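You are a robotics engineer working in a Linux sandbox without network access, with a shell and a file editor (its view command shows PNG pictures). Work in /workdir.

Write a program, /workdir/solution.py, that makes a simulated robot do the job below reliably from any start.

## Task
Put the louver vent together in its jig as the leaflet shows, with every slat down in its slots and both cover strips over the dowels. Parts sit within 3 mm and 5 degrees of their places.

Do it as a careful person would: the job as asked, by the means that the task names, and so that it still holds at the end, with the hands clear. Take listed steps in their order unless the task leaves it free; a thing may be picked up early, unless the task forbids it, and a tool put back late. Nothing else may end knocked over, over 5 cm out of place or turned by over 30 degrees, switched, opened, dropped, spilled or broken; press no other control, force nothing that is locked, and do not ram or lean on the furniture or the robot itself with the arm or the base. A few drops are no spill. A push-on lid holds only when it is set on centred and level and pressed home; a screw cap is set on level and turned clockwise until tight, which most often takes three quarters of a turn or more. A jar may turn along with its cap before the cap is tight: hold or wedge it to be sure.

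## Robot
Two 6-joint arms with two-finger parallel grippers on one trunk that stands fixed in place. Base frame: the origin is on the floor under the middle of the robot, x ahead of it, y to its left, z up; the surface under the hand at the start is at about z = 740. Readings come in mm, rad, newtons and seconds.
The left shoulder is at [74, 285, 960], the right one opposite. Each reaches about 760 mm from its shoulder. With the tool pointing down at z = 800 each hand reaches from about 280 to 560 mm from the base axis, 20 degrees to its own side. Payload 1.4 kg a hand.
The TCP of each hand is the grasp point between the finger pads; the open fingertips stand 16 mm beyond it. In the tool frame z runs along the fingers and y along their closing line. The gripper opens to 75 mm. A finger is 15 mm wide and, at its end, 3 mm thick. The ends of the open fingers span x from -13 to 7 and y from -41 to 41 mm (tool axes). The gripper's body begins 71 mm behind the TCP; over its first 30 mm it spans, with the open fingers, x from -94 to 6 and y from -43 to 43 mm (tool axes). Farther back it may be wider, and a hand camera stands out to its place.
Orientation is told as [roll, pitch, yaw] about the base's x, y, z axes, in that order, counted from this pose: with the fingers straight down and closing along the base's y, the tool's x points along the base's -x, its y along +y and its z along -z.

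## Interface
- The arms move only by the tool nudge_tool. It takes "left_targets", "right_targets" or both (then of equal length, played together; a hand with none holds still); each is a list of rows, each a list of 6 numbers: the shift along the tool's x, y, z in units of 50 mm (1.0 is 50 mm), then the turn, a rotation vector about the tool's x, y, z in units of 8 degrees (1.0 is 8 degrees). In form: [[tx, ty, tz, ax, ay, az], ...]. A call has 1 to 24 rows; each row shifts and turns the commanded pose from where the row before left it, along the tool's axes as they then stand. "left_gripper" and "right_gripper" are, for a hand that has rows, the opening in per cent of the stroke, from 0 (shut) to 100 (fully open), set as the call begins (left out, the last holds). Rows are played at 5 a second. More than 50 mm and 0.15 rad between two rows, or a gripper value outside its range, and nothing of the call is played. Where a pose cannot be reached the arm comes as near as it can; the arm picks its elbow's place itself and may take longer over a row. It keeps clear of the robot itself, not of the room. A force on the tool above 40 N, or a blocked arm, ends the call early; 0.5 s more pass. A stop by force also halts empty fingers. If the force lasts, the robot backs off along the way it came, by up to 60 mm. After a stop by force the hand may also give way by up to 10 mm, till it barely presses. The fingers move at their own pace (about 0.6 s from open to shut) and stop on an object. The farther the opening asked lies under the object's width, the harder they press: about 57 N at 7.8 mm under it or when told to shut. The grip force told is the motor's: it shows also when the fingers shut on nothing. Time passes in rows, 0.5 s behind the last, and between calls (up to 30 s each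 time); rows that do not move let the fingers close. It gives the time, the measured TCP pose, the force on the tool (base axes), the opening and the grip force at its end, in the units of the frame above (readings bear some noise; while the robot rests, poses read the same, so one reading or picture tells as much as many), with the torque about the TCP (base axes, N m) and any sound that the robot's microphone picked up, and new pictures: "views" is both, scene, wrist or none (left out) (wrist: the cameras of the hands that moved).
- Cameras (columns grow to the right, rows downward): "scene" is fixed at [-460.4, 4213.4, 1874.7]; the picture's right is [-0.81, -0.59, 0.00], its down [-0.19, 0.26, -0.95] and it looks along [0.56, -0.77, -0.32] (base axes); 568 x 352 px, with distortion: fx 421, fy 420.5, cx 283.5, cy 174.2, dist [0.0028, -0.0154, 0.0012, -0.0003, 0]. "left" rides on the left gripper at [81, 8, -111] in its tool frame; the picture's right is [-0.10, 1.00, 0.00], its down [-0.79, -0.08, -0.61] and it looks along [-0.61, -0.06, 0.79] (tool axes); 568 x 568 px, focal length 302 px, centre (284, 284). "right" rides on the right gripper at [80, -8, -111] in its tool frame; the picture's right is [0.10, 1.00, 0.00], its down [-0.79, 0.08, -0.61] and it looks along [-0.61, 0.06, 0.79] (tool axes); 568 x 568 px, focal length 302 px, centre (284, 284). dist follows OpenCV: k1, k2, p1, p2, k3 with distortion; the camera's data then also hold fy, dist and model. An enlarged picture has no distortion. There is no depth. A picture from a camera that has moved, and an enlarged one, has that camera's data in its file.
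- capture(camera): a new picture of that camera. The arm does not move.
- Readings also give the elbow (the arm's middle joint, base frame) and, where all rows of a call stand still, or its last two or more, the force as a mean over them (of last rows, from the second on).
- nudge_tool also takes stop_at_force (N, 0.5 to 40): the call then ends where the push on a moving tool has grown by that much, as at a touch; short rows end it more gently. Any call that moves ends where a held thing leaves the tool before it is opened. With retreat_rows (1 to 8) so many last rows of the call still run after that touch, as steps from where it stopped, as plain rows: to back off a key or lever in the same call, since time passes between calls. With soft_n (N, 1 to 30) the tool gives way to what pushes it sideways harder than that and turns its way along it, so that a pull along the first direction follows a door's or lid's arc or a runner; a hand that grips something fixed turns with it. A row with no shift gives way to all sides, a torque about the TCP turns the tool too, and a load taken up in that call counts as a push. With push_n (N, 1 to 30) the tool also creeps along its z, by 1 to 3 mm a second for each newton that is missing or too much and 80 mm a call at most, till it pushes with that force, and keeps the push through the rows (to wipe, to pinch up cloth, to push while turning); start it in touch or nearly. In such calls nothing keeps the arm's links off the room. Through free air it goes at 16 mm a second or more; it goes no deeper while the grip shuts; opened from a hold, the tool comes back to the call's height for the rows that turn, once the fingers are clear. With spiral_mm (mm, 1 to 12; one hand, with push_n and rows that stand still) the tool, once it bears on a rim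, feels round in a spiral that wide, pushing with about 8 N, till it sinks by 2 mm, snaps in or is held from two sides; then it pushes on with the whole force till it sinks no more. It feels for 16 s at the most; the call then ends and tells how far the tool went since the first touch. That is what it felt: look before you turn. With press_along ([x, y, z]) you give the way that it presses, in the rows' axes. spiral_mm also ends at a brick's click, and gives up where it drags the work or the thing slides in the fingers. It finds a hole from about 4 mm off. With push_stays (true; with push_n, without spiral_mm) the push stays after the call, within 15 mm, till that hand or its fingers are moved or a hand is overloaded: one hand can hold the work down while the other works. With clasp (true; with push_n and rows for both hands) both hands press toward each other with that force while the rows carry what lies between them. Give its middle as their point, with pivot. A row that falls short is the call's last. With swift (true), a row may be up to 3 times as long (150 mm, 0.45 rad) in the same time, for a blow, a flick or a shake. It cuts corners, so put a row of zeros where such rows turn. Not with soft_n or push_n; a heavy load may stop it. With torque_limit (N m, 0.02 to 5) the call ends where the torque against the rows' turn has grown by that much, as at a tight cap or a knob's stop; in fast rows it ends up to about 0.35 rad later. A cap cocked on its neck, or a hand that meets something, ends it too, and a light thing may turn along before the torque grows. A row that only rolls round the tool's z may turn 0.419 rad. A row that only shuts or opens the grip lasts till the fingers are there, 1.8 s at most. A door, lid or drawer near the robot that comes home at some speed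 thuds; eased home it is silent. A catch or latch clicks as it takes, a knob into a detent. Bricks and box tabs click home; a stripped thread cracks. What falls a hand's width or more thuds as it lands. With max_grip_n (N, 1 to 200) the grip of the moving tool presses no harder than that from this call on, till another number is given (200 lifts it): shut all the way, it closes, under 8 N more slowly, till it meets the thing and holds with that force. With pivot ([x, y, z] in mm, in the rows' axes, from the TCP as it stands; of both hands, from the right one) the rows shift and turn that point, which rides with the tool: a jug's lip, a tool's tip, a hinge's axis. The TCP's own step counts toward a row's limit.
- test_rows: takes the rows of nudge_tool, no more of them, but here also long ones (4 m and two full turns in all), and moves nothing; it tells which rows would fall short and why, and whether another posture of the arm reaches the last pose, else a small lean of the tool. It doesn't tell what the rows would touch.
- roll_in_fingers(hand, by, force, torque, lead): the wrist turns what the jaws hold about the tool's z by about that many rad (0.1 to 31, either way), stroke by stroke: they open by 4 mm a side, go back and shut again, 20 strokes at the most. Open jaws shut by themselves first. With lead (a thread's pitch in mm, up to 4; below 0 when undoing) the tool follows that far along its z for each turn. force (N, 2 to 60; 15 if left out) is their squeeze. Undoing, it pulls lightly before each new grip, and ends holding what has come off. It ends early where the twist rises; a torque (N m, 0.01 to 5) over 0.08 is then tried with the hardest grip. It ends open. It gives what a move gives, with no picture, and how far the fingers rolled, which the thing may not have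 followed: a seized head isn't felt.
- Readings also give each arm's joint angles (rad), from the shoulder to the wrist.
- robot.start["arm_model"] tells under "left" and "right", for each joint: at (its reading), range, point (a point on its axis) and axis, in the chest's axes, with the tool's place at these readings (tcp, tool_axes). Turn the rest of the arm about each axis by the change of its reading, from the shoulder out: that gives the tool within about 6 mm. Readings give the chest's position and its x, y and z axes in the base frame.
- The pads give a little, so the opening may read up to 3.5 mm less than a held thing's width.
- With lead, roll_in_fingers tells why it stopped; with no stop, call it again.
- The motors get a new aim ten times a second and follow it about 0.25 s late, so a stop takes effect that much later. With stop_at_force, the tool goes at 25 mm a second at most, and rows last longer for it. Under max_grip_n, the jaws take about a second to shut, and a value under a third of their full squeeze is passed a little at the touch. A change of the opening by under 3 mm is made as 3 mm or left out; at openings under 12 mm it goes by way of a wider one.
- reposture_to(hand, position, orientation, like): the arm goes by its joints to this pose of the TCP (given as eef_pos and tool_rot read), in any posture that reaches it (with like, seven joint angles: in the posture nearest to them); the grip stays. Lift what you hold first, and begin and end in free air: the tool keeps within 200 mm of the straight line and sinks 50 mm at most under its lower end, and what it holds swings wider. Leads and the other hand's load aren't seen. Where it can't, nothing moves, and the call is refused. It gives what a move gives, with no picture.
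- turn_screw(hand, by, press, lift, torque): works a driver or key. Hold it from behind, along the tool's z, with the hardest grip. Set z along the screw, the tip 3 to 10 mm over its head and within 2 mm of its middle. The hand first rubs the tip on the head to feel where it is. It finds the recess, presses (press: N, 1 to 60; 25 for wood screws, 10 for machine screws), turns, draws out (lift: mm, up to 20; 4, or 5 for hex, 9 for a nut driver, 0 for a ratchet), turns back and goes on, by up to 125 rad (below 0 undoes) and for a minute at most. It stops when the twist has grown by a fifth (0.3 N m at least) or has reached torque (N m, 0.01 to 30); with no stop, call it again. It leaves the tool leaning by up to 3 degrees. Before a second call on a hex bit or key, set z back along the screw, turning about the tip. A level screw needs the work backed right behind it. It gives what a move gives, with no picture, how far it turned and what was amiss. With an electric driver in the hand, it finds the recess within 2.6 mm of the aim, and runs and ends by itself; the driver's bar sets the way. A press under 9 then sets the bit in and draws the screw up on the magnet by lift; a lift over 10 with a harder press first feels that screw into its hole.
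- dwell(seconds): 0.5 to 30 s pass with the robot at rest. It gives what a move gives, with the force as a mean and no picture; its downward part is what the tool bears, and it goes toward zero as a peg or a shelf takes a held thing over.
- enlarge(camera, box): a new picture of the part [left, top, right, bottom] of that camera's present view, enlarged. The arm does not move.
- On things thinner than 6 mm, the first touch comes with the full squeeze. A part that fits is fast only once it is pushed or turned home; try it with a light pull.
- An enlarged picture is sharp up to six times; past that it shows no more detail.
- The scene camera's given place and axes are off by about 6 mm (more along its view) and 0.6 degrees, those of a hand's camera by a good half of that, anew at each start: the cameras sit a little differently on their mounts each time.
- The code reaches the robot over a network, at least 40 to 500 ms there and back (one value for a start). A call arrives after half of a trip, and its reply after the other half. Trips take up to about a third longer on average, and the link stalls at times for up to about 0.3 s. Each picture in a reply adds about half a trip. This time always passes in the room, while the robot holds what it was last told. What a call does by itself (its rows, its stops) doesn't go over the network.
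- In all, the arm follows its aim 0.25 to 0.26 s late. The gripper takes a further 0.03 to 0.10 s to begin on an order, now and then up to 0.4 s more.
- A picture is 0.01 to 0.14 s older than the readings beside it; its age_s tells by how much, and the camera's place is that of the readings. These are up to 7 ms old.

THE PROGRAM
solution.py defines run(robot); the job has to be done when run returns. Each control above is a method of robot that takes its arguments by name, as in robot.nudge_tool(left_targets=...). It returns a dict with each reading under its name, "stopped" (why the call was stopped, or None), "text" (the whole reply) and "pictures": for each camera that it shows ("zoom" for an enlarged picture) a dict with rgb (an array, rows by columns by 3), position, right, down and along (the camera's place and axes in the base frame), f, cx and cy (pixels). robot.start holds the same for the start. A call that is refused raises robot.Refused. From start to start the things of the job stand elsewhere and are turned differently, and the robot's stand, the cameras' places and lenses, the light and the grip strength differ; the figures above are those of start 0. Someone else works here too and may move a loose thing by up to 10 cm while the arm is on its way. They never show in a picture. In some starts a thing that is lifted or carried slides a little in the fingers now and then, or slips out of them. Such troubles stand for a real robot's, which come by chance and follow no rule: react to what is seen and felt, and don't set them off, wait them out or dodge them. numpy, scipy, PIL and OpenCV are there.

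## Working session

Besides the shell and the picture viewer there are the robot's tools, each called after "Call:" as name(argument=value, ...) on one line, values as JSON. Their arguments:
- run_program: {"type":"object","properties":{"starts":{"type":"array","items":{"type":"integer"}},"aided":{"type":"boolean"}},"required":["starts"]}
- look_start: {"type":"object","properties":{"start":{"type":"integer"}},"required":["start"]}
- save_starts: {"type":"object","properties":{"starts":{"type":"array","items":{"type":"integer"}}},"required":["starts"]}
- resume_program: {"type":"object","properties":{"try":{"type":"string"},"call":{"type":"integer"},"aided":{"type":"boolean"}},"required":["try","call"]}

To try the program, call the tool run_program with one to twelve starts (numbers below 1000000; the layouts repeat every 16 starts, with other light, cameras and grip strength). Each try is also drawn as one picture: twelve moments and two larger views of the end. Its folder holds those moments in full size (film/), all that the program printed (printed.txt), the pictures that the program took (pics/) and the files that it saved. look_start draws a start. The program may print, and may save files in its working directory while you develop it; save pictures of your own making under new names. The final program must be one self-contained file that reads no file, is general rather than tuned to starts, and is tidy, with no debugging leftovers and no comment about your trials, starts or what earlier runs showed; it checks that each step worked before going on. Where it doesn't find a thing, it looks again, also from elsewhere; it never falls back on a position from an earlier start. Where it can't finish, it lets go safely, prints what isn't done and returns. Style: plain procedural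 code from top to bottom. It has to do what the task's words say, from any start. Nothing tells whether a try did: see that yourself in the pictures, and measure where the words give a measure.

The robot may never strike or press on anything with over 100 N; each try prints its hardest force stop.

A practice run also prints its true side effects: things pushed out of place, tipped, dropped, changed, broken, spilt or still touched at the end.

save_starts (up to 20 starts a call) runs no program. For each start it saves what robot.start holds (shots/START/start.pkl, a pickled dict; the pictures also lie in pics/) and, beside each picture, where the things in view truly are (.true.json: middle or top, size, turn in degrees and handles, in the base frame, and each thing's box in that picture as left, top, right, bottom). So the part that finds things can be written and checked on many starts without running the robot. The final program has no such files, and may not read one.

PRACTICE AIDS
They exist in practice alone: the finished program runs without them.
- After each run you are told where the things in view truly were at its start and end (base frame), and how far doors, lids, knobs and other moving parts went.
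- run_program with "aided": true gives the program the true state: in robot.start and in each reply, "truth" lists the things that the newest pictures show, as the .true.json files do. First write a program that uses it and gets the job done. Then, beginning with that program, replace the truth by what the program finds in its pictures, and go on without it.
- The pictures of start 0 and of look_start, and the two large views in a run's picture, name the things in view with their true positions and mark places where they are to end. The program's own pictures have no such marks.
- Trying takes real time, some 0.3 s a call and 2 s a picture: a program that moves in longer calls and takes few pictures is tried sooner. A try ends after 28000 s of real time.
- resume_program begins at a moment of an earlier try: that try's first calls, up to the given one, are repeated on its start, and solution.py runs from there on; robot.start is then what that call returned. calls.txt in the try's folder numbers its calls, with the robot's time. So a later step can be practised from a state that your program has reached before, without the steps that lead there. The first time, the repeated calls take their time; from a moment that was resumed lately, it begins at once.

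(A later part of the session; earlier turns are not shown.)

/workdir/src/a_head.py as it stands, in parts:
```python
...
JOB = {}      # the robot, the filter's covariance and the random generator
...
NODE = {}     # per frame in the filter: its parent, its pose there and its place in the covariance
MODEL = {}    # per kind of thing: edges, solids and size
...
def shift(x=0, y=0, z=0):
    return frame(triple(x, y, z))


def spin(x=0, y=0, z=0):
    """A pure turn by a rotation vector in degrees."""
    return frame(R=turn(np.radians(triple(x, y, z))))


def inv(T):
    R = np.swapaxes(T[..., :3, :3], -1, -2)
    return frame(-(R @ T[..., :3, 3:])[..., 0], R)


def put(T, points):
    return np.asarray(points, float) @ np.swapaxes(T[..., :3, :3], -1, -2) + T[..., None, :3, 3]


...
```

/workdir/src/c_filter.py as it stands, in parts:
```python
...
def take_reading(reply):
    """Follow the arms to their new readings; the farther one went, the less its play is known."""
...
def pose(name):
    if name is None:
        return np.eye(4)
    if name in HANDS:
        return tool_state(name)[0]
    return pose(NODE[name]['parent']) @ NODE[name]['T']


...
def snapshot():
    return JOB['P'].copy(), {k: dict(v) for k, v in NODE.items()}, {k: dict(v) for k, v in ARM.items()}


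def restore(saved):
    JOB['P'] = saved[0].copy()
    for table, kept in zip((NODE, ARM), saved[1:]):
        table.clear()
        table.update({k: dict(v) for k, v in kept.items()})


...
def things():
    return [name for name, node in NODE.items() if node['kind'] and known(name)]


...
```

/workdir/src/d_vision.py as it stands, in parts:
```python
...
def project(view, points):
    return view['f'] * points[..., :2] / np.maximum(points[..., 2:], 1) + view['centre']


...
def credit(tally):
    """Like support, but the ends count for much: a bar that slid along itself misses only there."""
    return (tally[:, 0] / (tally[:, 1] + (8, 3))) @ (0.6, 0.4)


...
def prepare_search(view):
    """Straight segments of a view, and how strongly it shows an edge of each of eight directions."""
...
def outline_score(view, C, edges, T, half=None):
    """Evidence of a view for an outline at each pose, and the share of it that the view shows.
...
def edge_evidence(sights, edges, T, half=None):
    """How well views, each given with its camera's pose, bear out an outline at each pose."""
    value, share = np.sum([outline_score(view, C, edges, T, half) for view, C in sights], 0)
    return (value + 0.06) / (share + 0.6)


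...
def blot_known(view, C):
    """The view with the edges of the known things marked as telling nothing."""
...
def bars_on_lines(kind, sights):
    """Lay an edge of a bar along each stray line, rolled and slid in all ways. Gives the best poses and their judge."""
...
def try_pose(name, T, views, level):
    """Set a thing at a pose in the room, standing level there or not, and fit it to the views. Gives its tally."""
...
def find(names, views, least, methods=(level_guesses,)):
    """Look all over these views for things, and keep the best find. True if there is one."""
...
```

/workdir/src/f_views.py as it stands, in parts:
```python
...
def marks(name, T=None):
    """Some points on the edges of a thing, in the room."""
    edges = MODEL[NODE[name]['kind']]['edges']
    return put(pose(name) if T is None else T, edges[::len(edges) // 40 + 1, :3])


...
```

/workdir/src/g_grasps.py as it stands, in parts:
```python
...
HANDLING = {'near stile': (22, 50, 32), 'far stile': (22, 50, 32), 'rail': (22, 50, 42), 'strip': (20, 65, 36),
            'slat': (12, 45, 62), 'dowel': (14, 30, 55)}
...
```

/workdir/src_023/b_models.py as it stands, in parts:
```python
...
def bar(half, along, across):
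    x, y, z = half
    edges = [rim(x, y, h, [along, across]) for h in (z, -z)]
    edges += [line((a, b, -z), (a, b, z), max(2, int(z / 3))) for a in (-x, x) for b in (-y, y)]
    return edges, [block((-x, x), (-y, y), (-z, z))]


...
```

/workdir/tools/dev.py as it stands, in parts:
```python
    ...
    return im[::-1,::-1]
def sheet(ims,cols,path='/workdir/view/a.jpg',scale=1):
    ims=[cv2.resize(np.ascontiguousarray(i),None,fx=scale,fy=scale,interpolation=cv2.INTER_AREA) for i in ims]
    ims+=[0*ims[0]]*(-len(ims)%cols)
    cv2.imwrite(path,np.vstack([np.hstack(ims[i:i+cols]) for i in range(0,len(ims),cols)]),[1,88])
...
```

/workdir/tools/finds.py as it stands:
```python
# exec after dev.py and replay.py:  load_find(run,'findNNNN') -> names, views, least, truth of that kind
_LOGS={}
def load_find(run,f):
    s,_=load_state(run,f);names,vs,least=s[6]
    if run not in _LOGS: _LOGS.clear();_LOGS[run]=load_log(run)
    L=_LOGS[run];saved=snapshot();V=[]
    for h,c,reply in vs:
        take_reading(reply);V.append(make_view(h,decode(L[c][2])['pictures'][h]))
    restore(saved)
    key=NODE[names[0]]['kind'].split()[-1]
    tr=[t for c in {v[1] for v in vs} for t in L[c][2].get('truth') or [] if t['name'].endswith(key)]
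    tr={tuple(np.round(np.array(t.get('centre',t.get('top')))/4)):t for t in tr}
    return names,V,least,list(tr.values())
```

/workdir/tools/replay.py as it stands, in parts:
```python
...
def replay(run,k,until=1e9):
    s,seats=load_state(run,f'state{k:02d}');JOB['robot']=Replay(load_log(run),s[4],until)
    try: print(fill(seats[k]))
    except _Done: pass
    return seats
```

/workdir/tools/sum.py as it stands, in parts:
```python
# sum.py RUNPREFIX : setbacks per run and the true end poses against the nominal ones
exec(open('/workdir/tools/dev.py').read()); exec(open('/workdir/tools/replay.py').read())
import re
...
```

```bash
cd /workdir; cat src/f_views.py; ls runs/*/find*.pkl | awk -F/ '{print $2}' | uniq -c
```

```text
# ---------------------------------------------------------------- looking

SURVEY = {    # tool positions and their roll, pitch and yaw in degrees; together they show the whole bench
    'left': [(310, 100, 960, 0, 0, 0), (450, 130, 935, 0, -5, -10), (420, 170, 940, 0, 10, 55),
             (440, 330, 950, 0, 5, -65), (450, 380, 940, 0, 5, 60), (390, 470, 940, 0, 0, 20),
             (310, 420, 965, 0, 5, 0)],
    'right': [(310, -30, 950, 0, -3, 20), (430, -150, 935, 0, 5, 85), (440, -380, 940, 0, 10, 75),
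              (480, -260, 935, 0, -5, 0), (415, -300, 940, 0, 10, -55), (285, -270, 960, 0, 10, 0)]}


def take_view(hand):
    take_reading(JOB['robot'].dwell(seconds=0.5))
    return make_view(hand, JOB['robot'].capture(camera=hand)['pictures'][hand])


def close_view(view, points):
    """The same view enlarged round these points, where that gains much."""
    seen = put(inv(pose(view['hand'] + ' camera')), points)
    pixels, size = project(view, seen[in_picture(view, seen)]), len(view['log'])
    side = max(np.ptp(pixels, axis=0).max() + 50, size / 4) if len(pixels) else size
    if side > 0.6 * size:
        return []
    corner = np.clip((pixels.min(0) + pixels.max(0) - side) / 2, 0, size - side).astype(int)
    reply = JOB['robot'].enlarge(camera=view['hand'], box=[*corner.tolist(), *(corner + int(side)).tolist()])
    return [make_view(view['hand'], reply['pictures']['zoom'])]


def marks(name, T=None):
    """Some points on the edges of a thing, in the room."""
    edges = MODEL[NODE[name]['kind']]['edges']
    return put(pose(name) if T is None else T, edges[::len(edges) // 40 + 1, :3])


def choose_view(hand, targets, axes, shun=()):
    """The free tool pose that best shows these sets of points, across the axes and away from the shunned places."""
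    rng, count, mount = JOB['rng'], 12000, NODE[hand + ' camera']['T']
    everything = np.vstack(targets)
    middle = (everything.min(0) + everything.max(0)) / 2
    C = (frame(middle) @ spin(z=rng.uniform(-180, 180, count)) @ spin(x=rng.uniform(115, 180, count))
         @ spin(z=rng.normal(0, 25, count)) @ shift(z=-rng.uniform(170, 520, count))
         @ spin(rng.uniform(-30, 0, count), rng.normal(0, 12, count)))
    a, room = solve(hand, C @ inv(mount))
    a = np.vstack([ARM[hand]['angles'], a[room > 2]])
    T = true_pose(hand, a)[0]
    C, lens = T @ mount, dict(f=302, centre=284, log=range(568), horizon=0.25)
    seen = [put(inv(C), points) for points in targets]
    inside = [in_picture(lens, points, 25) for points in seen]
    score = np.mean([2 * np.log(shown.mean(1) + 0.05) - np.log(np.maximum(np.linalg.norm(points, axis=2).mean(1), 220))
                     for points, shown in zip(seen, inside)], 0)
    score -= np.linalg.norm((a - a[0]) * JOINT_MM, axis=1) / 5000
    score += np.log(1.1 - (unit(C[:, :3, 3] - middle) @ np.transpose(axes)) ** 2).sum(1) / 2
    for eye in shun:
        score -= np.exp(-np.linalg.norm(C[:, :3, 3] - eye, axis=1) / 120)
    ranked, free, others = np.argsort(-score), [], present_balls(OTHER[hand])
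    while len(ranked) and len(free) < 120:
        batch, ranked = ranked[:300], ranked[300:]
        arms = balls(hand, a[batch], ARM[hand]['width'])
        free.extend(batch[(clearance(arms, obstacles()) > 28) & (clearance(arms, [], others) > 35)
                          & (clearance(arms, []) > headroom())])
    if not free:
        raise Setback('there is no free view')
    bodies = bodies_in_room(hand, own=False) + [(frame(ball[:3]), 'link', 0) for ball in others[2:13]]
    cuts = np.cumsum([len(points) for points in targets])[:-1]
    for k in free:
        clear = np.split(~hidden(C[k, :3, 3], everything, bodies + hand_bodies(T[k], 0, True)), cuts)
        score[k] += np.mean([2 * np.log((open_ & shown[k]).mean() + 0.05) for open_, shown in zip(clear, inside)])
    return T[max(free, key=lambda k: score[k])]


def view_of(hand, targets, axes, shun=()):
    go(hand, choose_view(hand, targets, axes, shun), 0)
    return take_view(hand)


def neighbours(name, view):
    """Fit what lies round a thing, which fixes the camera's place."""
    names = [n for n in things() if n not in (name, 'leaflet', 'comb', 'block')]
    register(view, [n for n in names if NODE[n]['kind'] != 'dowel' and NODE[n]['parent'] not in HANDS])
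    measure_all(view, names)


def survey_views(hand, stray=0):
    """Views from the survey's poses, or from poses that stray from them. One that is not free is left out."""
    views = []
    for x, y, z, *turns in SURVEY[hand]:
        T = frame((x, y, z), Rotation.from_euler('xyz', turns, degrees=True).as_matrix()) @ spin(y=180)
        T = within_reach(hand, T @ twist(stray * JOB['rng'].uniform(-1, 1, 6) * spread((35, 35, 10), (8, 8, 20))))
        if clearance(balls(hand, solve(hand, T)[0], STROKE), obstacles()) > 25:
            with contextlib.suppress(Setback):
                go(hand, T, 0)
                views.append(take_view(hand))
    return views


def survey():
    """Look over the whole bench with both hands and find the things; look again for any that is missing."""
    views = {hand: survey_views(hand) for hand in HANDS}
    for hand in HANDS:
        if not any(map(sight_jig, views[hand])):
            take_reading(JOB['robot'].dwell(seconds=0.5))
            views[hand] = survey_views(hand, 1)
            if not any(map(sight_jig, views[hand])):
                raise DeadEnd('the jig was not found')
    views = views['left'] + views['right']
    for view in views:
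        measure_all(view)
    list_things()
    stiles = ['near stile', 'far stile']
    wanted = (['comb'], stiles, stiles, ['strip 1'], ['strip 2'], ['rail 1'], ['rail 2'], ['block'], ['leaflet'])
    for again in (False, True, True):
        if again and not all(known(name) for name in NODE):
            take_reading(JOB['robot'].dwell(seconds=0.5))
            for view in [view for hand in HANDS for view in survey_views(hand, 1)]:
                neighbours(None, view)
                views.append(view)
        for names in wanted:
            find([name for name in names if not known(name)], views, 0.35)
    JOB['bench'] = np.percentile(np.vstack([marks(name) for name in things()]), (0, 100), axis=0)
    take_reading(JOB['robot'].dwell(seconds=0.5))


def search(name):
    """Look for a lost thing round its last place, from several sides, and then all over the bench."""
    kind, last, views, eyes = NODE[name]['kind'], pose(name)[:3, 3], [], []
    area = triple(*grid(*np.linspace(-1, 1, 5)[None].repeat(2, 0), 0)) * (MODEL[kind]['half'][0] / 2 + 90)
    area = area + (*last[:2], TABLE + 50)
    hands = sorted((h for h in HANDS if not ARM[h]['holds']), key=lambda h: np.linalg.norm(ARM[h]['base'] - last))
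    methods = [level_guesses] * (kind not in ('slat', 'dowel')) + [fallen_guesses] * (kind in HANDLING)
    for count, least in enumerate((None, 0.62, 0.55, 0.5, 0.42)):
        if count < 4:
            hand = hands[-(count == 3)]
            fresh = [view_of(hand, [area], np.eye(3)[:2], eyes)]
            eyes.append(pose(hand + ' camera')[:3, 3])
        else:
            fresh = [view for hand in hands for view in survey_views(hand, 1)]
        for view in fresh:
            neighbours(name, view)
        views += fresh
        found = least and find([name], views, least, methods)
        take_reading(JOB['robot'].dwell(seconds=0.5))
        if found:
            return
    if kind in HANDLING or not JOB['missed']:
        raise DeadEnd(f'the {name} was not found')
    NODE[name]['known'] = True    # a holder that is nowhere else stands where it stood; the part has left it
    lose(JOB['missed'][-1])
     22 021_start100
      5 021_start106
     11 021_start107
      6 021_start108
     11 021_start109
     31 021_start111
     15 021_start97
      8 021_start99
      5 022_start210
      1 022_start212
      2 022_start215
      1 022_start218
      1 022_start221
      1 022_start223
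      4 023_start304
      1 023_start305
     11 023_start306
     18 023_start307
     10 023_start308
      6 023_start309
     21 023_start311
      7 023_start312
      6 023_start314
      2 023_start317
     12 023_start318
     16 023_start319
```

```bash
cd /workdir; cat > /tmp/f2.py <<'EOF'
exec(open('tools/dev.py').read()); exec(open('tools/replay.py').read());exec(open('tools/finds.py').read())
names,V,least,tr=load_find('023_start314','find0229');name=names[0]
sights=[]
for v in V: take_reading(v['reply']);prepare_search(v);sights.append((v,pose(v['hand']+' camera')))
bl=[(blot_known(v,C),C) for v,C in sights]
half=MODEL['rail']['half'];print(half)
box = np.vstack(bar(half, 8, 2)[0]);box[:, 6] = np.where(box[:, 3], 0.6, 0.4) / np.where(box[:, 3], 32, len(box) - 32)
saved=snapshot()
T=shift(634,-205,759)@spin(z=-91)@spin(x=-90);t=try_pose(name,T,V,False);T=pose(name);print(T.round(2),credit(t));restore(saved)
print('box',edge_evidence(bl,box,T[None],half),'edges',edge_evidence(bl,MODEL['rail']['edges'],T[None],half))
for v,C in bl: print(outline_score(v,C,box,T[None],half))
Ts,judge=bars_on_lines('rail',bl);s=judge(Ts);o=np.argsort(-s)
for k in o[:12]: print(Ts[k][:3,3].round(),Ts[k][:3,0].round(2),round(s[k],2))
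d=np.linalg.norm(Ts[:,:3,3]-T[:3,3],axis=1)
for k in np.argsort(d)[:6]: print('near',Ts[k][:3,3].round(),Ts[k][:3,2].round(2),round(s[k],2),list(o).index(k))
ims=[]
for v,C in bl:
    im=np.clip(np.exp(v['log'])/np.exp(v['log']).max()*255,0,255).astype(np.uint8)[...,::-1].copy()
    for p in project(v,put(inv(C)@T,box[:,:3])): cv2.circle(im,tuple(int(x) for x in p),1,(0,0,255),-1)
    ims.append(im)
    m=v['maps'].astype(np.float32).max(0);ims.append(cv2.cvtColor(np.clip(m*200+50,0,255).astype(np.uint8),cv2.COLOR_GRAY2BGR))
ims=[cv2.resize(i,(480,480)) for i in ims]
cv2.imwrite('view/a.jpg',np.vstack([np.hstack(ims[0::2]),np.hstack(ims[1::2])]))
EOF
python3 /tmp/f2.py
```

```text
[120.  19.  19.]
[[  -0.01   -0.      1.    635.68]
 [  -1.     -0.     -0.01 -202.34]
 [   0.     -1.     -0.    759.12]
 [   0.      0.      0.      1.  ]] 0.689711142472678
box [0.31] edges [0.38]
(array([0.2]), array([0.65]))
(array([0.33]), array([0.71]))
(array([0.2]), array([0.63]))
(array([0.21]), array([0.69]))
[ 324. -383.  806.] [0.63 0.69 0.34] 0.4
[ 822. -527.  815.] [-0.23  0.83  0.51] 0.39
[ 292. -413.  795.] [0.63 0.69 0.34] 0.39
[ 312. -397.  799.] [0.63 0.69 0.34] 0.37
[ 810. -486.  840.] [-0.23  0.83  0.51] 0.37
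[ 817. -510.  825.] [-0.23  0.83  0.51] 0.36
[ 501. -233.  768.] [-0.1  -0.99  0.05] 0.36
[ 800. -431.  815.] [-0.2   0.77  0.6 ] 0.35
[ 801. -452.  860.] [-0.23  0.83  0.51] 0.35
[ 343. -362.  816.] [0.63 0.69 0.34] 0.35
[ 499. -253.  769.] [-0.1  -0.99  0.05] 0.33
[ 284. -348.  801.] [-0.55 -0.73 -0.4 ] 0.33
near [ 635. -202.  762.] [-0.99  0.05 -0.1 ] 0.31 40
near [ 635. -205.  762.] [-0.95  0.05 -0.31] 0.27 79
near [ 634. -204.  762.] [-0.99  0.03 -0.1 ] 0.32 26
near [ 634. -214.  762.] [-0.99 -0.01 -0.1 ] 0.3 56
near [ 635. -215.  762.] [-0.99  0.01 -0.1 ] 0.31 32
near [ 635. -190.  762.] [-0.99  0.01 -0.1 ] 0.3 42
```

View /workdir/view/a.jpg

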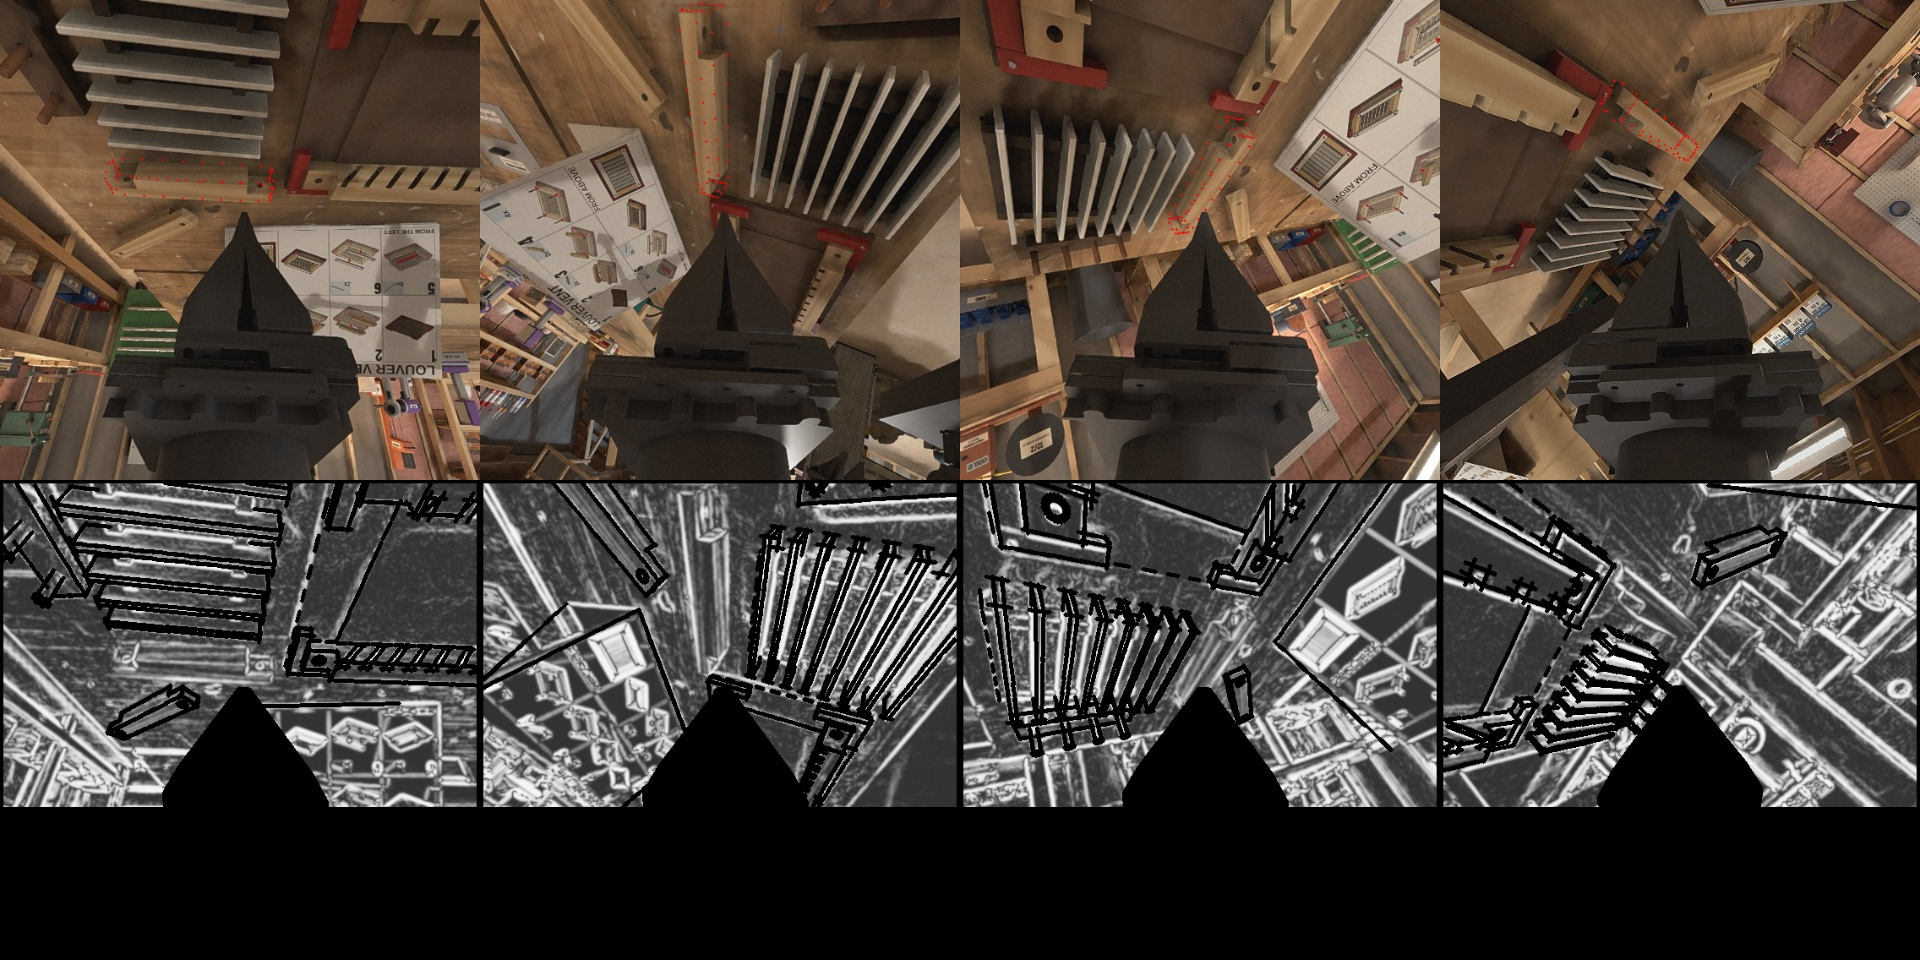

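```bash
cd /workdir; cat > tools/findbench.py <<'EOF'
import sys,glob,os,time
exec(open('tools/dev.py').read()); exec(open('tools/replay.py').read());exec(open('tools/finds.py').read())
part,n,tag=int(sys.argv[1]),int(sys.argv[2]),sys.argv[3]
runs=sorted({f.split('/')[1] for f in glob.glob('runs/02[123]*/find*.pkl')})[part::n]
out=open(f'/tmp/fb_{tag}_{part}.txt','w')
for run in runs:
    for f in sorted(glob.glob(f'runs/{run}/find*.pkl')):
        f=os.path.basename(f)[:-4]
        try: names,V,least,tr=load_find(run,f)
        except Exception as e: print(run,f,'ERR',repr(e)[:60],file=out,flush=True);continue
        name=names[0];kind=NODE[name]['kind']
        if least<0.4 or kind not in HANDLING or len(V)>5: continue
        JOB['rng']=np.random.default_rng(1);JOB.setdefault('in_vain',[])
        if not isinstance(JOB.get('bench'),np.ndarray) or np.shape(JOB['bench'])!=(2,3): JOB['bench']=np.percentile(np.vstack([marks(n) for n in things()]),(0,100),axis=0)
        methods=[level_guesses]*(kind not in ('slat','dowel'))+[fallen_guesses]
        others=[pose(n)[:3,3] for n in things() if n!=name and NODE[n]['kind'].split()[-1]==kind.split()[-1]]
        tr=[t for t in tr if not any(np.linalg.norm(np.array(t.get('centre',t.get('top')))-o)<12 for o in others)]
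        t0=time.time();ok=find([name],V,least,methods);dt=time.time()-t0
        p=pose(name)[:3,3];d=min([np.linalg.norm(p-np.array(t.get('centre',t.get('top')))) for t in tr] or [999])
        print(run,f,kind.split()[-1],len(V),'MISS' if not ok else 'good' if d<16 else 'WRONG',round(d) if ok else '-',p.round() if ok else '',[(t.get('centre'),t.get('tilt')) for t in tr][:2],round(dt),file=out,flush=True)
EOF
cat tools/dev.py | head -20; mkdir -p /tmp/old; cp -r src /tmp/old/; (OMP_NUM_THREADS=1 python3 tools/findbench.py 0 2 base >/tmp/fb0.log 2>&1 &) ; OMP_NUM_THREADS=1 timeout 570 python3 tools/findbench.py 1 2 base; cat /tmp/fb_base_*.txt | awk '{print $3,$5}' | sort | uniq -c
```

```text
import os,sys,glob,pickle,time
os.environ['OMP_NUM_THREADS']=os.environ['OPENBLAS_NUM_THREADS']='1'
for _f in sorted(glob.glob('/workdir/src/*.py')): exec(compile(open(_f).read(),_f,'exec'))
np.set_printoptions(precision=2,suppress=True,linewidth=190)
def rgb_of(v): return np.clip(np.exp(v['log'])-12,0,255).astype(np.uint8)
def draw(v,names=None,scale=1,gamma=.8,fingers=False):
    im=(255*(rgb_of(v)[...,::-1]/255.)**gamma).astype(np.uint8)
    im=cv2.resize(im,None,fx=scale,fy=scale,interpolation=cv2.INTER_CUBIC);C=pose(v['hand']+' camera');B=bodies_in_room(v['hand'])
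    L=[(NODE[n]['kind'],pose(n),B) for n in (things() if names is None else names)]
    if fingers: L+=[(k,pose(v['hand'])@o,[]) for k,o in finger_offsets(ARM[v['hand']]['width']).items()]
    for k,T,B in L:
        e,uv,n,J=visible_edges(v,C,k,T,B)
        for p,q in zip((uv+.5)*scale-.5,n):
            t=np.array([q[1],-q[0]])*1.2*scale
            cv2.line(im,tuple(((p-t)*16).astype(int).tolist()),tuple(((p+t)*16).astype(int).tolist()),(0,255,0),1,cv2.LINE_AA,4)
    return im[::-1,::-1]
def sheet(ims,cols,path='/workdir/view/a.jpg',scale=1):
    ims=[cv2.resize(np.ascontiguousarray(i),None,fx=scale,fy=scale,interpolation=cv2.INTER_AREA) for i in ims]
    ims+=[0*ims[0]]*(-len(ims)%cols)
    cv2.imwrite(path,np.vstack([np.hstack(ims[i:i+cols]) for i in range(0,len(ims),cols)]),[1,88])
     45 dowel MISS
      9 dowel WRONG
     10 dowel good
     13 rail MISS
      3 rail WRONG
     23 rail good
      7 slat MISS
     39 slat good
     14 stile MISS
      5 stile WRONG
     19 stile good
      2 strip WRONG
      6 strip good
```

```bash
cd /workdir; cat /tmp/fb0.log; pgrep -f findbench; cat /tmp/fb_base_*.txt | grep -v good | grep -v dowel | cut -c1-200; sed -n 1,80p src/e_motion.py
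```

```text
10480
021_start100 find0112 stile 2 MISS -  [([521.0, 351.0, 759.0], 0)] 2
021_start100 find0117 stile 3 MISS -  [([521.0, 351.0, 759.0], 0)] 3
021_start97 find1324 strip 2 WRONG 27 [517. 527. 746.] [([461.0, 70.0, 796.0], 0), ([496.0, 543.0, 746.0], 0)] 1
021_start97 find1353 strip 2 WRONG 26 [516. 524. 747.] [([461.0, 70.0, 796.0], 0), ([495.0, 541.0, 746.0], 0)] 2
022_start210 find0064 stile 2 MISS -  [([521.0, 289.0, 759.0], 0), ([413.0, 431.0, 759.0], 0)] 1
022_start210 find0069 stile 3 MISS -  [([521.0, 289.0, 759.0], 0), ([413.0, 431.0, 759.0], 0)] 2
023_start304 find0106 stile 2 MISS -  [([468.0, 349.0, 759.0], 0)] 2
023_start306 find0110 stile 2 WRONG 16 [493. 312. 759.] [([507.0, 304.0, 759.0], 0), ([561.0, 70.0, 771.0], 0)] 2
023_start308 find0117 stile 2 MISS -  [([522.0, 350.0, 759.0], 0)] 2
023_start308 find0198 rail 2 MISS -  [([709.0, -89.0, 759.0], 0), ([431.0, -105.0, 803.0], 1)] 2
023_start311 find0066 stile 2 WRONG 39 [438. 425. 776.] [([403.0, 433.0, 759.0], 0)] 1
023_start311 find0085 stile 2 MISS -  [([403.0, 433.0, 759.0], 0)] 2
023_start311 find0207 rail 2 WRONG 290 [ 320. -246.  773.] [([572.0, -102.0, 759.0], 90)] 2
023_start311 find0227 rail 2 MISS -  [([572.0, -102.0, 759.0], 90)] 1
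023_start311 find0232 rail 3 MISS -  [([572.0, -102.0, 759.0], 90)] 2
023_start311 find0236 rail 4 MISS -  [([572.0, -102.0, 759.0], 90)] 3
023_start311 find0689 slat 2 MISS -  [([370.0, 168.0, 778.0], 168)] 2
023_start311 find1126 slat 2 MISS -  [([362.0, 91.0, 788.0], 48)] 2
023_start314 find0076 stile 2 MISS -  [([608.0, 121.0, 773.0], 7)] 2
023_start314 find0152 stile 2 MISS -  [([417.0, 127.0, 779.0], 2)] 2
023_start314 find0219 rail 2 MISS -  [([634.0, -212.0, 759.0], 90), ([788.0, -321.0, 759.0], 0)] 2
023_start314 find0224 rail 3 MISS -  [([634.0, -212.0, 759.0], 90), ([788.0, -321.0, 759.0], 0)] 3
023_start314 find0229 rail 4 WRONG 365 [ 320. -394.  802.] [([634.0, -212.0, 759.0], 90), ([788.0, -321.0, 759.0], 0)] 4
023_start318 find0155 stile 2 MISS -  [([328.0, 159.0, 781.0], 3)] 1
023_start318 find0160 stile 3 WRONG 37 [342. 125. 785.] [([328.0, 159.0, 781.0], 3)] 2
023_start318 find0181 stile 2 WRONG 36 [341. 125. 783.] [([328.0, 159.0, 781.0], 3)] 1
021_start106 find0079 stile 2 MISS -  [([617.0, 117.0, 780.0], 5)] 2
021_start106 find0208 rail 2 MISS -  [([504.0, 384.0, 759.0], 180)] 1
021_start111 find0068 stile 2 MISS -  [([412.0, 353.0, 797.0], 0)] 2
021_start111 find0178 rail 2 MISS -  [([559.0, 81.0, 759.0], 90)] 1
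021_start111 find0182 rail 3 WRONG 424 [393. 470. 759.] [([559.0, 81.0, 759.0], 90)] 2
021_start111 find0200 rail 2 MISS -  [([559.0, 81.0, 759.0], 90)] 1
021_start111 find0204 rail 3 MISS -  [([559.0, 81.0, 759.0], 90)] 2
021_start111 find0209 rail 4 MISS -  [([559.0, 81.0, 759.0], 90)] 3
021_start111 find0981 slat 2 MISS -  [([362.0, 89.0, 788.0], 48)] 2
021_start111 find1182 slat 2 MISS -  [([357.0, 23.0, 793.0], 0)] 2
021_start111 find1265 slat 3 MISS -  [([356.0, -30.0, 793.0], 0)] 3
021_start111 find1269 slat 4 MISS -  [([356.0, -30.0, 793.0], 0)] 4
023_start305 find0062 stile 2 WRONG 23 [411. 376. 759.] [([388.0, 331.0, 759.0], 0), ([393.0, 390.0, 759.0], 0)] 2
023_start307 find0075 stile 2 MISS -  [([510.0, 323.0, 759.0], 0), ([623.0, 166.0, 782.0], 12)] 2
023_start309 find0114 stile 2 WRONG 258 [ 741. -106.  821.] [([447.0, 172.0, 780.0], 20), ([560.0, 71.0, 771.0], 0)] 2
023_start317 find0074 stile 2 MISS -  [([601.0, 144.0, 778.0], 90)] 2
023_start319 find0102 stile 2 WRONG 34 [398. 361. 763.] [([364.0, 361.0, 759.0], 0)] 2
023_start319 find0488 rail 2 MISS -  [([535.0, -237.0, 759.0], 90)] 2
023_start319 find0492 rail 3 MISS -  [([535.0, -237.0, 759.0], 90)] 2
023_start319 find1439 slat 2 MISS -  [([342.0, 28.0, 779.0], 13), ([360.0, 54.0, 788.0], 48)] 2


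# ---------------------------------------------------------------- keeping clear
# An arm is a set of balls, rows of centre and radius, and what it holds is a set of points.

JOINT_MM = np.array([450, 400, 300, 200, 170, 130])    # about how far each joint moves the hand per rad
LINK = 48.0                                            # radius of the arm's links


def finger_balls(width):
    rows = []
    for z in (14.5, 10, 5, -1, -8, -16, -25, -35, -46):
        back, thick = (np.interp(-z, -FINGER[:, 0], FINGER[:, k]) for k in (1, 2))
        r = max(thick, 3) / 2
        for x in np.linspace(back + r, FINGER_FRONT - r, 4):
            rows += [(x, side * (width / 2 + r), z, r) for side in (-1, 1)]
    return np.array(rows)


def balls(hand, a, width, load=None):
    """The arm's balls in the room at the joint readings a; load is a kind and its pose in the hand."""
    T, points, axes = true_pose(hand, a)
    own = [finger_balls(width), PALM_BALLS]
    if load:
        edges = MODEL[load[0]]['edges']
        own.append(np.pad(put(load[1], edges[::len(edges) // 90 + 1, :3]), ((0, 0), (0, 1))))
    own = np.vstack(own)
    shoulder, elbow, bend, wrist = (points[..., k, :] for k in (1, 2, 3, 4))
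    links = [p + t * (q - p) for p, q in ((shoulder, elbow), (elbow, bend)) for t in np.linspace(0, 1, 5)]
    links += [wrist + t * axes[..., 4, :] for t in (-45, 0, 45)]
    centres = np.concatenate([np.stack(links, -2), put(T, own[:, :3])], -2)
    radii = np.broadcast_to(np.r_[np.full(len(links), LINK), own[:, 3]], centres.shape[:-1])
    return np.concatenate([centres, radii[..., None]], -1)


def load_of(hand):
    name = ARM[hand]['holds']
    return (NODE[name]['kind'], NODE[name]['T']) if name else None


def present_balls(hand, loaded=True):
    return balls(hand, ARM[hand]['angles'], ARM[hand]['width'], load_of(hand) if loaded else None)


def obstacles(but=()):
    names = [n for n in things() if n not in but and NODE[n]['parent'] not in HANDS]
    return [(pose(n), NODE[n]['kind']) for n in names] + [(np.eye(4), 'mast')]


def clearance(arm, bodies, others=None):
    """The least distance of each set of balls from the table, the bodies and the other arm's balls."""
    flat = arm.reshape(-1, 4)
    least = flat[:, 2] - TABLE
    for T, kind in bodies:
        model = MODEL[kind]
        local = (flat[:, :3] - T[:3, 3]) @ T[:3, :3]
        x, y, z = (np.abs(local) - model['half']).T
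        near = np.flatnonzero(np.maximum(np.maximum(x, y), z) - flat[:, 3] < 45)
        planes = model['solids'].transpose(1, 0, 2)
        outside = (planes[..., :3] @ local[near].T + planes[..., 3:]).max(0).min(0)
        least[near] = np.minimum(least[near], outside)
    if others is not None:
        middle, extent = others[:, :3].mean(0), np.ptp(others[:, :3], axis=0)
        near = np.flatnonzero((np.abs(flat[:, :3] - middle) < extent + 160).all(1))
        wary = np.where((flat[near, 3:] == LINK) | (others[:, 3] == LINK), 20 + JOB['shyness'], 3)
        least[near] = np.minimum(least[near], (cdist(flat[near, :3], others[:, :3]) - others[:, 3] - wary).min(1))
    return (least - flat[:, 3]).reshape(arm.shape[:-1]).min(-1)


def point_clearance(points, bodies):
    return clearance(np.concatenate([points, 0 * points[..., :1]], -1), bodies)


def headroom():
    """How high an arm keeps over the table on its way; higher while a thing may lie anywhere."""
    return 50 if all(known(name) for name in NODE) else 85


def over_bench(points):
    """How far points lie inside the rectangle of the bench on which the things were found."""
```

```bash
cd /workdir; cat src/b_models.py | sed -n 1,168p
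```

```text
# ---------------------------------------------------------------- shapes of the things
# A part's frame lies in its middle, x along it and z up as it sits in the vent. The jig's frame
# lies on the table, x away from the robot and y to the left.

BOARD = 12.6                   # the jig's floor over the table
STOP = (121.0, 169.0, 12.8)    # inner faces of the red stops, and their height
PAD = (81.0, 129.0, 3.0)       # the raised middle of the jig
HOLE = (101.0, 149.0)          # the dowels' places
SLANT = 40.0                   # of the slots from upright, in degrees
SLOT_TOPS = -92.3 + 30.54 * np.arange(8)
SLOT_WIDTH = 9.2               # along the stile
SLOT_FLOOR = -13.6
# Sections of a finger: height in the tool frame, its back edge and its thickness.
FINGER = np.array([(16, -8.4, 1.6), (6, -17.5, 3.3), (0, -21.6, 4.4), (-10.7, -28.2, 6.3), (-26, -38, 12.6),
                   (-36, -55, 20), (-45, -73, 25), (-57, -94, 28)])
FINGER_FRONT = 7.0


def hull(points):
    planes = ConvexHull(np.array(points, float)).equations
    return planes[np.unique(np.round(planes, 4), axis=0, return_index=True)[1]]


def corners(half):
    return np.array(list(itertools.product((-1, 1), repeat=3))) * half


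def block(xs, ys, zs):
    return hull(list(itertools.product(xs, ys, zs)))


def line(a, b, n, weight=1.0):
    """Edge samples: rows of place, direction and weight."""
    a, b = np.array(a, float), np.array(b, float)
    inset = 1 / max(np.linalg.norm(b - a), 4)
    t = inset + (1 - 2 * inset) * (np.arange(n) + 0.5) / n
    return np.c_[a + t[:, None] * (b - a), np.tile(unit(b - a), (n, 1)), np.full(n, weight)]


def loop(points, counts, weight=1.0):
    return np.vstack([line(points[k], points[(k + 1) % len(points)], n, weight)
                      for k, n in enumerate(counts) if n])


def rim(x, y, z, counts, weight=1.0):
    return loop([(x, y, z), (-x, y, z), (-x, -y, z), (x, -y, z)], counts * 2, weight)


def ring(x, z, radius):
    t = np.arange(12) * np.pi / 6
    return np.c_[triple(x + radius * np.cos(t), radius * np.sin(t), z), triple(-np.sin(t), np.cos(t), 0), 1 + 0 * t]


def bar(half, along, across):
    x, y, z = half
    edges = [rim(x, y, h, [along, across]) for h in (z, -z)]
    edges += [line((a, b, -z), (a, b, z), max(2, int(z / 3))) for a in (-x, x) for b in (-y, y)]
    return edges, [block((-x, x), (-y, y), (-z, z))]


def jig_shape():
    x, y, height = STOP
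    edges, solids = [], []
    for sx, sy in itertools.product((-1, 1), repeat=2):
        outline = np.array([(x, y), (x - 60.5, y), (x - 60.5, y + 17), (x + 17, y + 17),
                            (x + 17, y - 50.5), (x, y - 50.5)]) * (sx, sy)
        heights = (BOARD, BOARD + height)
        edges += [loop([(*p, z) for p in outline], [6, 3, 8, 8, 3, 6]) for z in heights]
        edges += [line((*p, heights[0]), (*p, heights[1]), 2) for p in outline[1:]]
        solids += [block(outline[[1, 3], 0], outline[[1, 3], 1], heights),
                   block(outline[[3, 5], 0], outline[[3, 5], 1], heights)]
    for x, y, z in ((*PAD[:2], BOARD + PAD[2]), (141.8, 190.0, BOARD)):
        edges.append(rim(x, y, z, [10, 16], 0.5))
        solids.append(block((-x, x), (-y, y), (0, z - 0.5)))
    return edges, solids


def stile_shape(side):
    """The slots open toward side * y and their tops lean toward +x."""
    out, face, back = -19 * side, 19 * side, 9 * side
    lean = (19 - SLOT_FLOOR) * np.tan(np.radians(SLANT))
    edges = [line((-130, out, 19), (130, out, 19), 26)]
    edges += [line((-168, y, -19), (168, y, -19), 16, 0.5) for y in (out, face)]
    solids = [block((-168, 168), (out, back), (-19, 0)), block((-130, 130), (out, back), (-19, 19)),
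              block((-168, 168), (out, face), (-19, SLOT_FLOOR))]
    for s in (-1, 1):
        edges += [line((130 * s, out, 19), (130 * s, face, 19), 6), ring(HOLE[1] * s, 0, 5),
                  loop([(130 * s, out, 0), (168 * s, out, 0), (168 * s, face, 0), (130 * s, face, 0)], [5, 6, 5, 0])]
        for y in (out, face):
            edges += [line((130 * s, y, 0), (130 * s, y, 19), 3), line((168 * s, y, -19), (168 * s, y, 0), 3)]
        solids.append(block((130 * s, 168 * s), (out, face), (-19, 0)))
    for a, b in zip(SLOT_TOPS - SLOT_WIDTH / 2, SLOT_TOPS + SLOT_WIDTH / 2):
        edges += [loop([(a, face, 19), (a, back, 19), (b, back, 19), (b, face, 19)], [2, 2, 2, 0]),
                  loop([(a, face, 19), (a - lean, face, SLOT_FLOOR), (b - lean, face, SLOT_FLOOR), (b, face, 19)],
                       [4, 1, 4, 0])]
    for a, b in zip(np.r_[-130, SLOT_TOPS + SLOT_WIDTH / 2], np.r_[SLOT_TOPS - SLOT_WIDTH / 2, 130]):
        edges.append(line((a, face, 19), (b, face, 19), 3))
        section = [(x, 19) for x in (a, b)] + [(x - lean * (abs(x) < 130), SLOT_FLOOR) for x in (a, b)]
        solids.append(hull([(x, y, z) for x, z in section for y in (back, face)]))
    return edges, solids


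def rail_shape():
    edges = [rim(120, 19, 19, [24, 6])]
    for s in (-1, 1):
        edges += [ring(HOLE[0] * s, 19, 5), line((-81.7, 19 * s, -19), (81.7, 19 * s, -19), 10, 0.5),
                  loop([(81.7 * s, -19, 0), (120 * s, -19, 0), (120 * s, 19, 0), (81.7 * s, 19, 0)], [4, 4, 4, 0])]
        for y in (-19, 19):
            edges += [line((81.7 * s, y, 0), (81.7 * s, y, -19), 3), line((120 * s, y, 19), (120 * s, y, 0), 3)]
    return edges, [block((-120, 120), (-19, 19), (0, 19)), block((-81.7, 81.7), (-19, 19), (-19, 19))]


def dowel_shape():
    """Its outline as seen from +z; the model is turned about x to face each camera."""
    edges = [line((-27, y, 0), (27, y, 0), 14) for y in (-5, 5)]
    return edges, [block((-29, 29), (-3.5, 3.5), (-3.5, 3.5))]


def leaflet_shape():
    foot, top = [(x, y, -132.5) for x in (-210, 210) for y in (-96.5, 96.5)], [(-210, 0, 132.5), (210, 0, 132.5)]
    edges = [line(foot[k], foot[k + 2], 40) for k in (0, 1)]
    edges += [line(p, top[k // 2], 24) for k, p in enumerate(foot)]
    return edges, [hull(foot + top)]


def finger_points(side):
    return np.array([(x, side * y, z) for z, back, thick in FINGER for x in (back, FINGER_FRONT) for y in (0, thick)])


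def finger_shape(side):
    """Its edges are those that the hand's own camera sees against the room when it is open."""
    outer = [(FINGER_FRONT, side * thick, z) for z, back, thick in FINGER[:5]]
    inner = [(back, 0, z) for z, back, thick in FINGER[:5]]
    edges = [line(row[k], row[k + 1], 4) for row in (outer, inner) for k in range(4)]
    edges.append(line((FINGER_FRONT, -side, 16), (FINGER_FRONT, 2.6 * side, 16), 2))
    points = finger_points(side)
    return edges, [hull(points[:16]), hull(points[12:])]


def build_models():
    strip = bar((168, 17, 6), 28, 5)
    strip[0].extend(ring(HOLE[1] * s, z, 5.6) for s in (-1, 1) for z in (-6, 6))
    palm = [block((-94, 8), (-62, 62), (-101, -55)), block((-90, 2), (-46, 46), (-215, -100)),
            block((0, 102), (-24, 24), (-138, -102))]
    shapes = {
        'jig': (jig_shape(), (142, 190, BOARD)),
        'near stile': (stile_shape(1), (168, 19, 19)),
        'far stile': (stile_shape(-1), (168, 19, 19)),
        'rail': (rail_shape(), (120, 19, 19)),
        'strip': (strip, (168, 17, 6)),
        'slat': (bar((91.5, 3, 18), 18, 2), (91.5, 3, 18)),
        'dowel': (dowel_shape(), (29, 5, 5)),
        'comb': (bar((70, 112, 10), 6, 8), (70, 112, 10)),
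        'block': (bar((90, 19, 11), 16, 4), (90, 19, 11)),
        'leaflet': (leaflet_shape(), (210, 96.5, 132.5)),
        'finger+': (finger_shape(1), (94, 28, 57)),
        'finger-': (finger_shape(-1), (94, 28, 57)),
        'palm': (([np.zeros((0, 7))], palm), (102, 62, 215)),
        'link': (bar((34, 34, 34), 1, 1), (34, 34, 34)),
        'beam': (([np.zeros((0, 7))], [block((-200, 160), (-545, 545), (770, 859))]), (200, 545, 859)),
        'mast': (([np.zeros((0, 7))], [block((-70, 35), (-40, 40), (859, 1600))]), (70, 40, 1600)),
    }
    for kind, ((edges, solids), half) in shapes.items():
        most = max(len(s) for s in solids)
        padded = [np.pad(s, ((0, most - len(s)), (0, 0)), 'edge') for s in solids]
        MODEL[kind] = dict(edges=np.vstack(edges), solids=np.array(padded), half=np.array(half, float))
```

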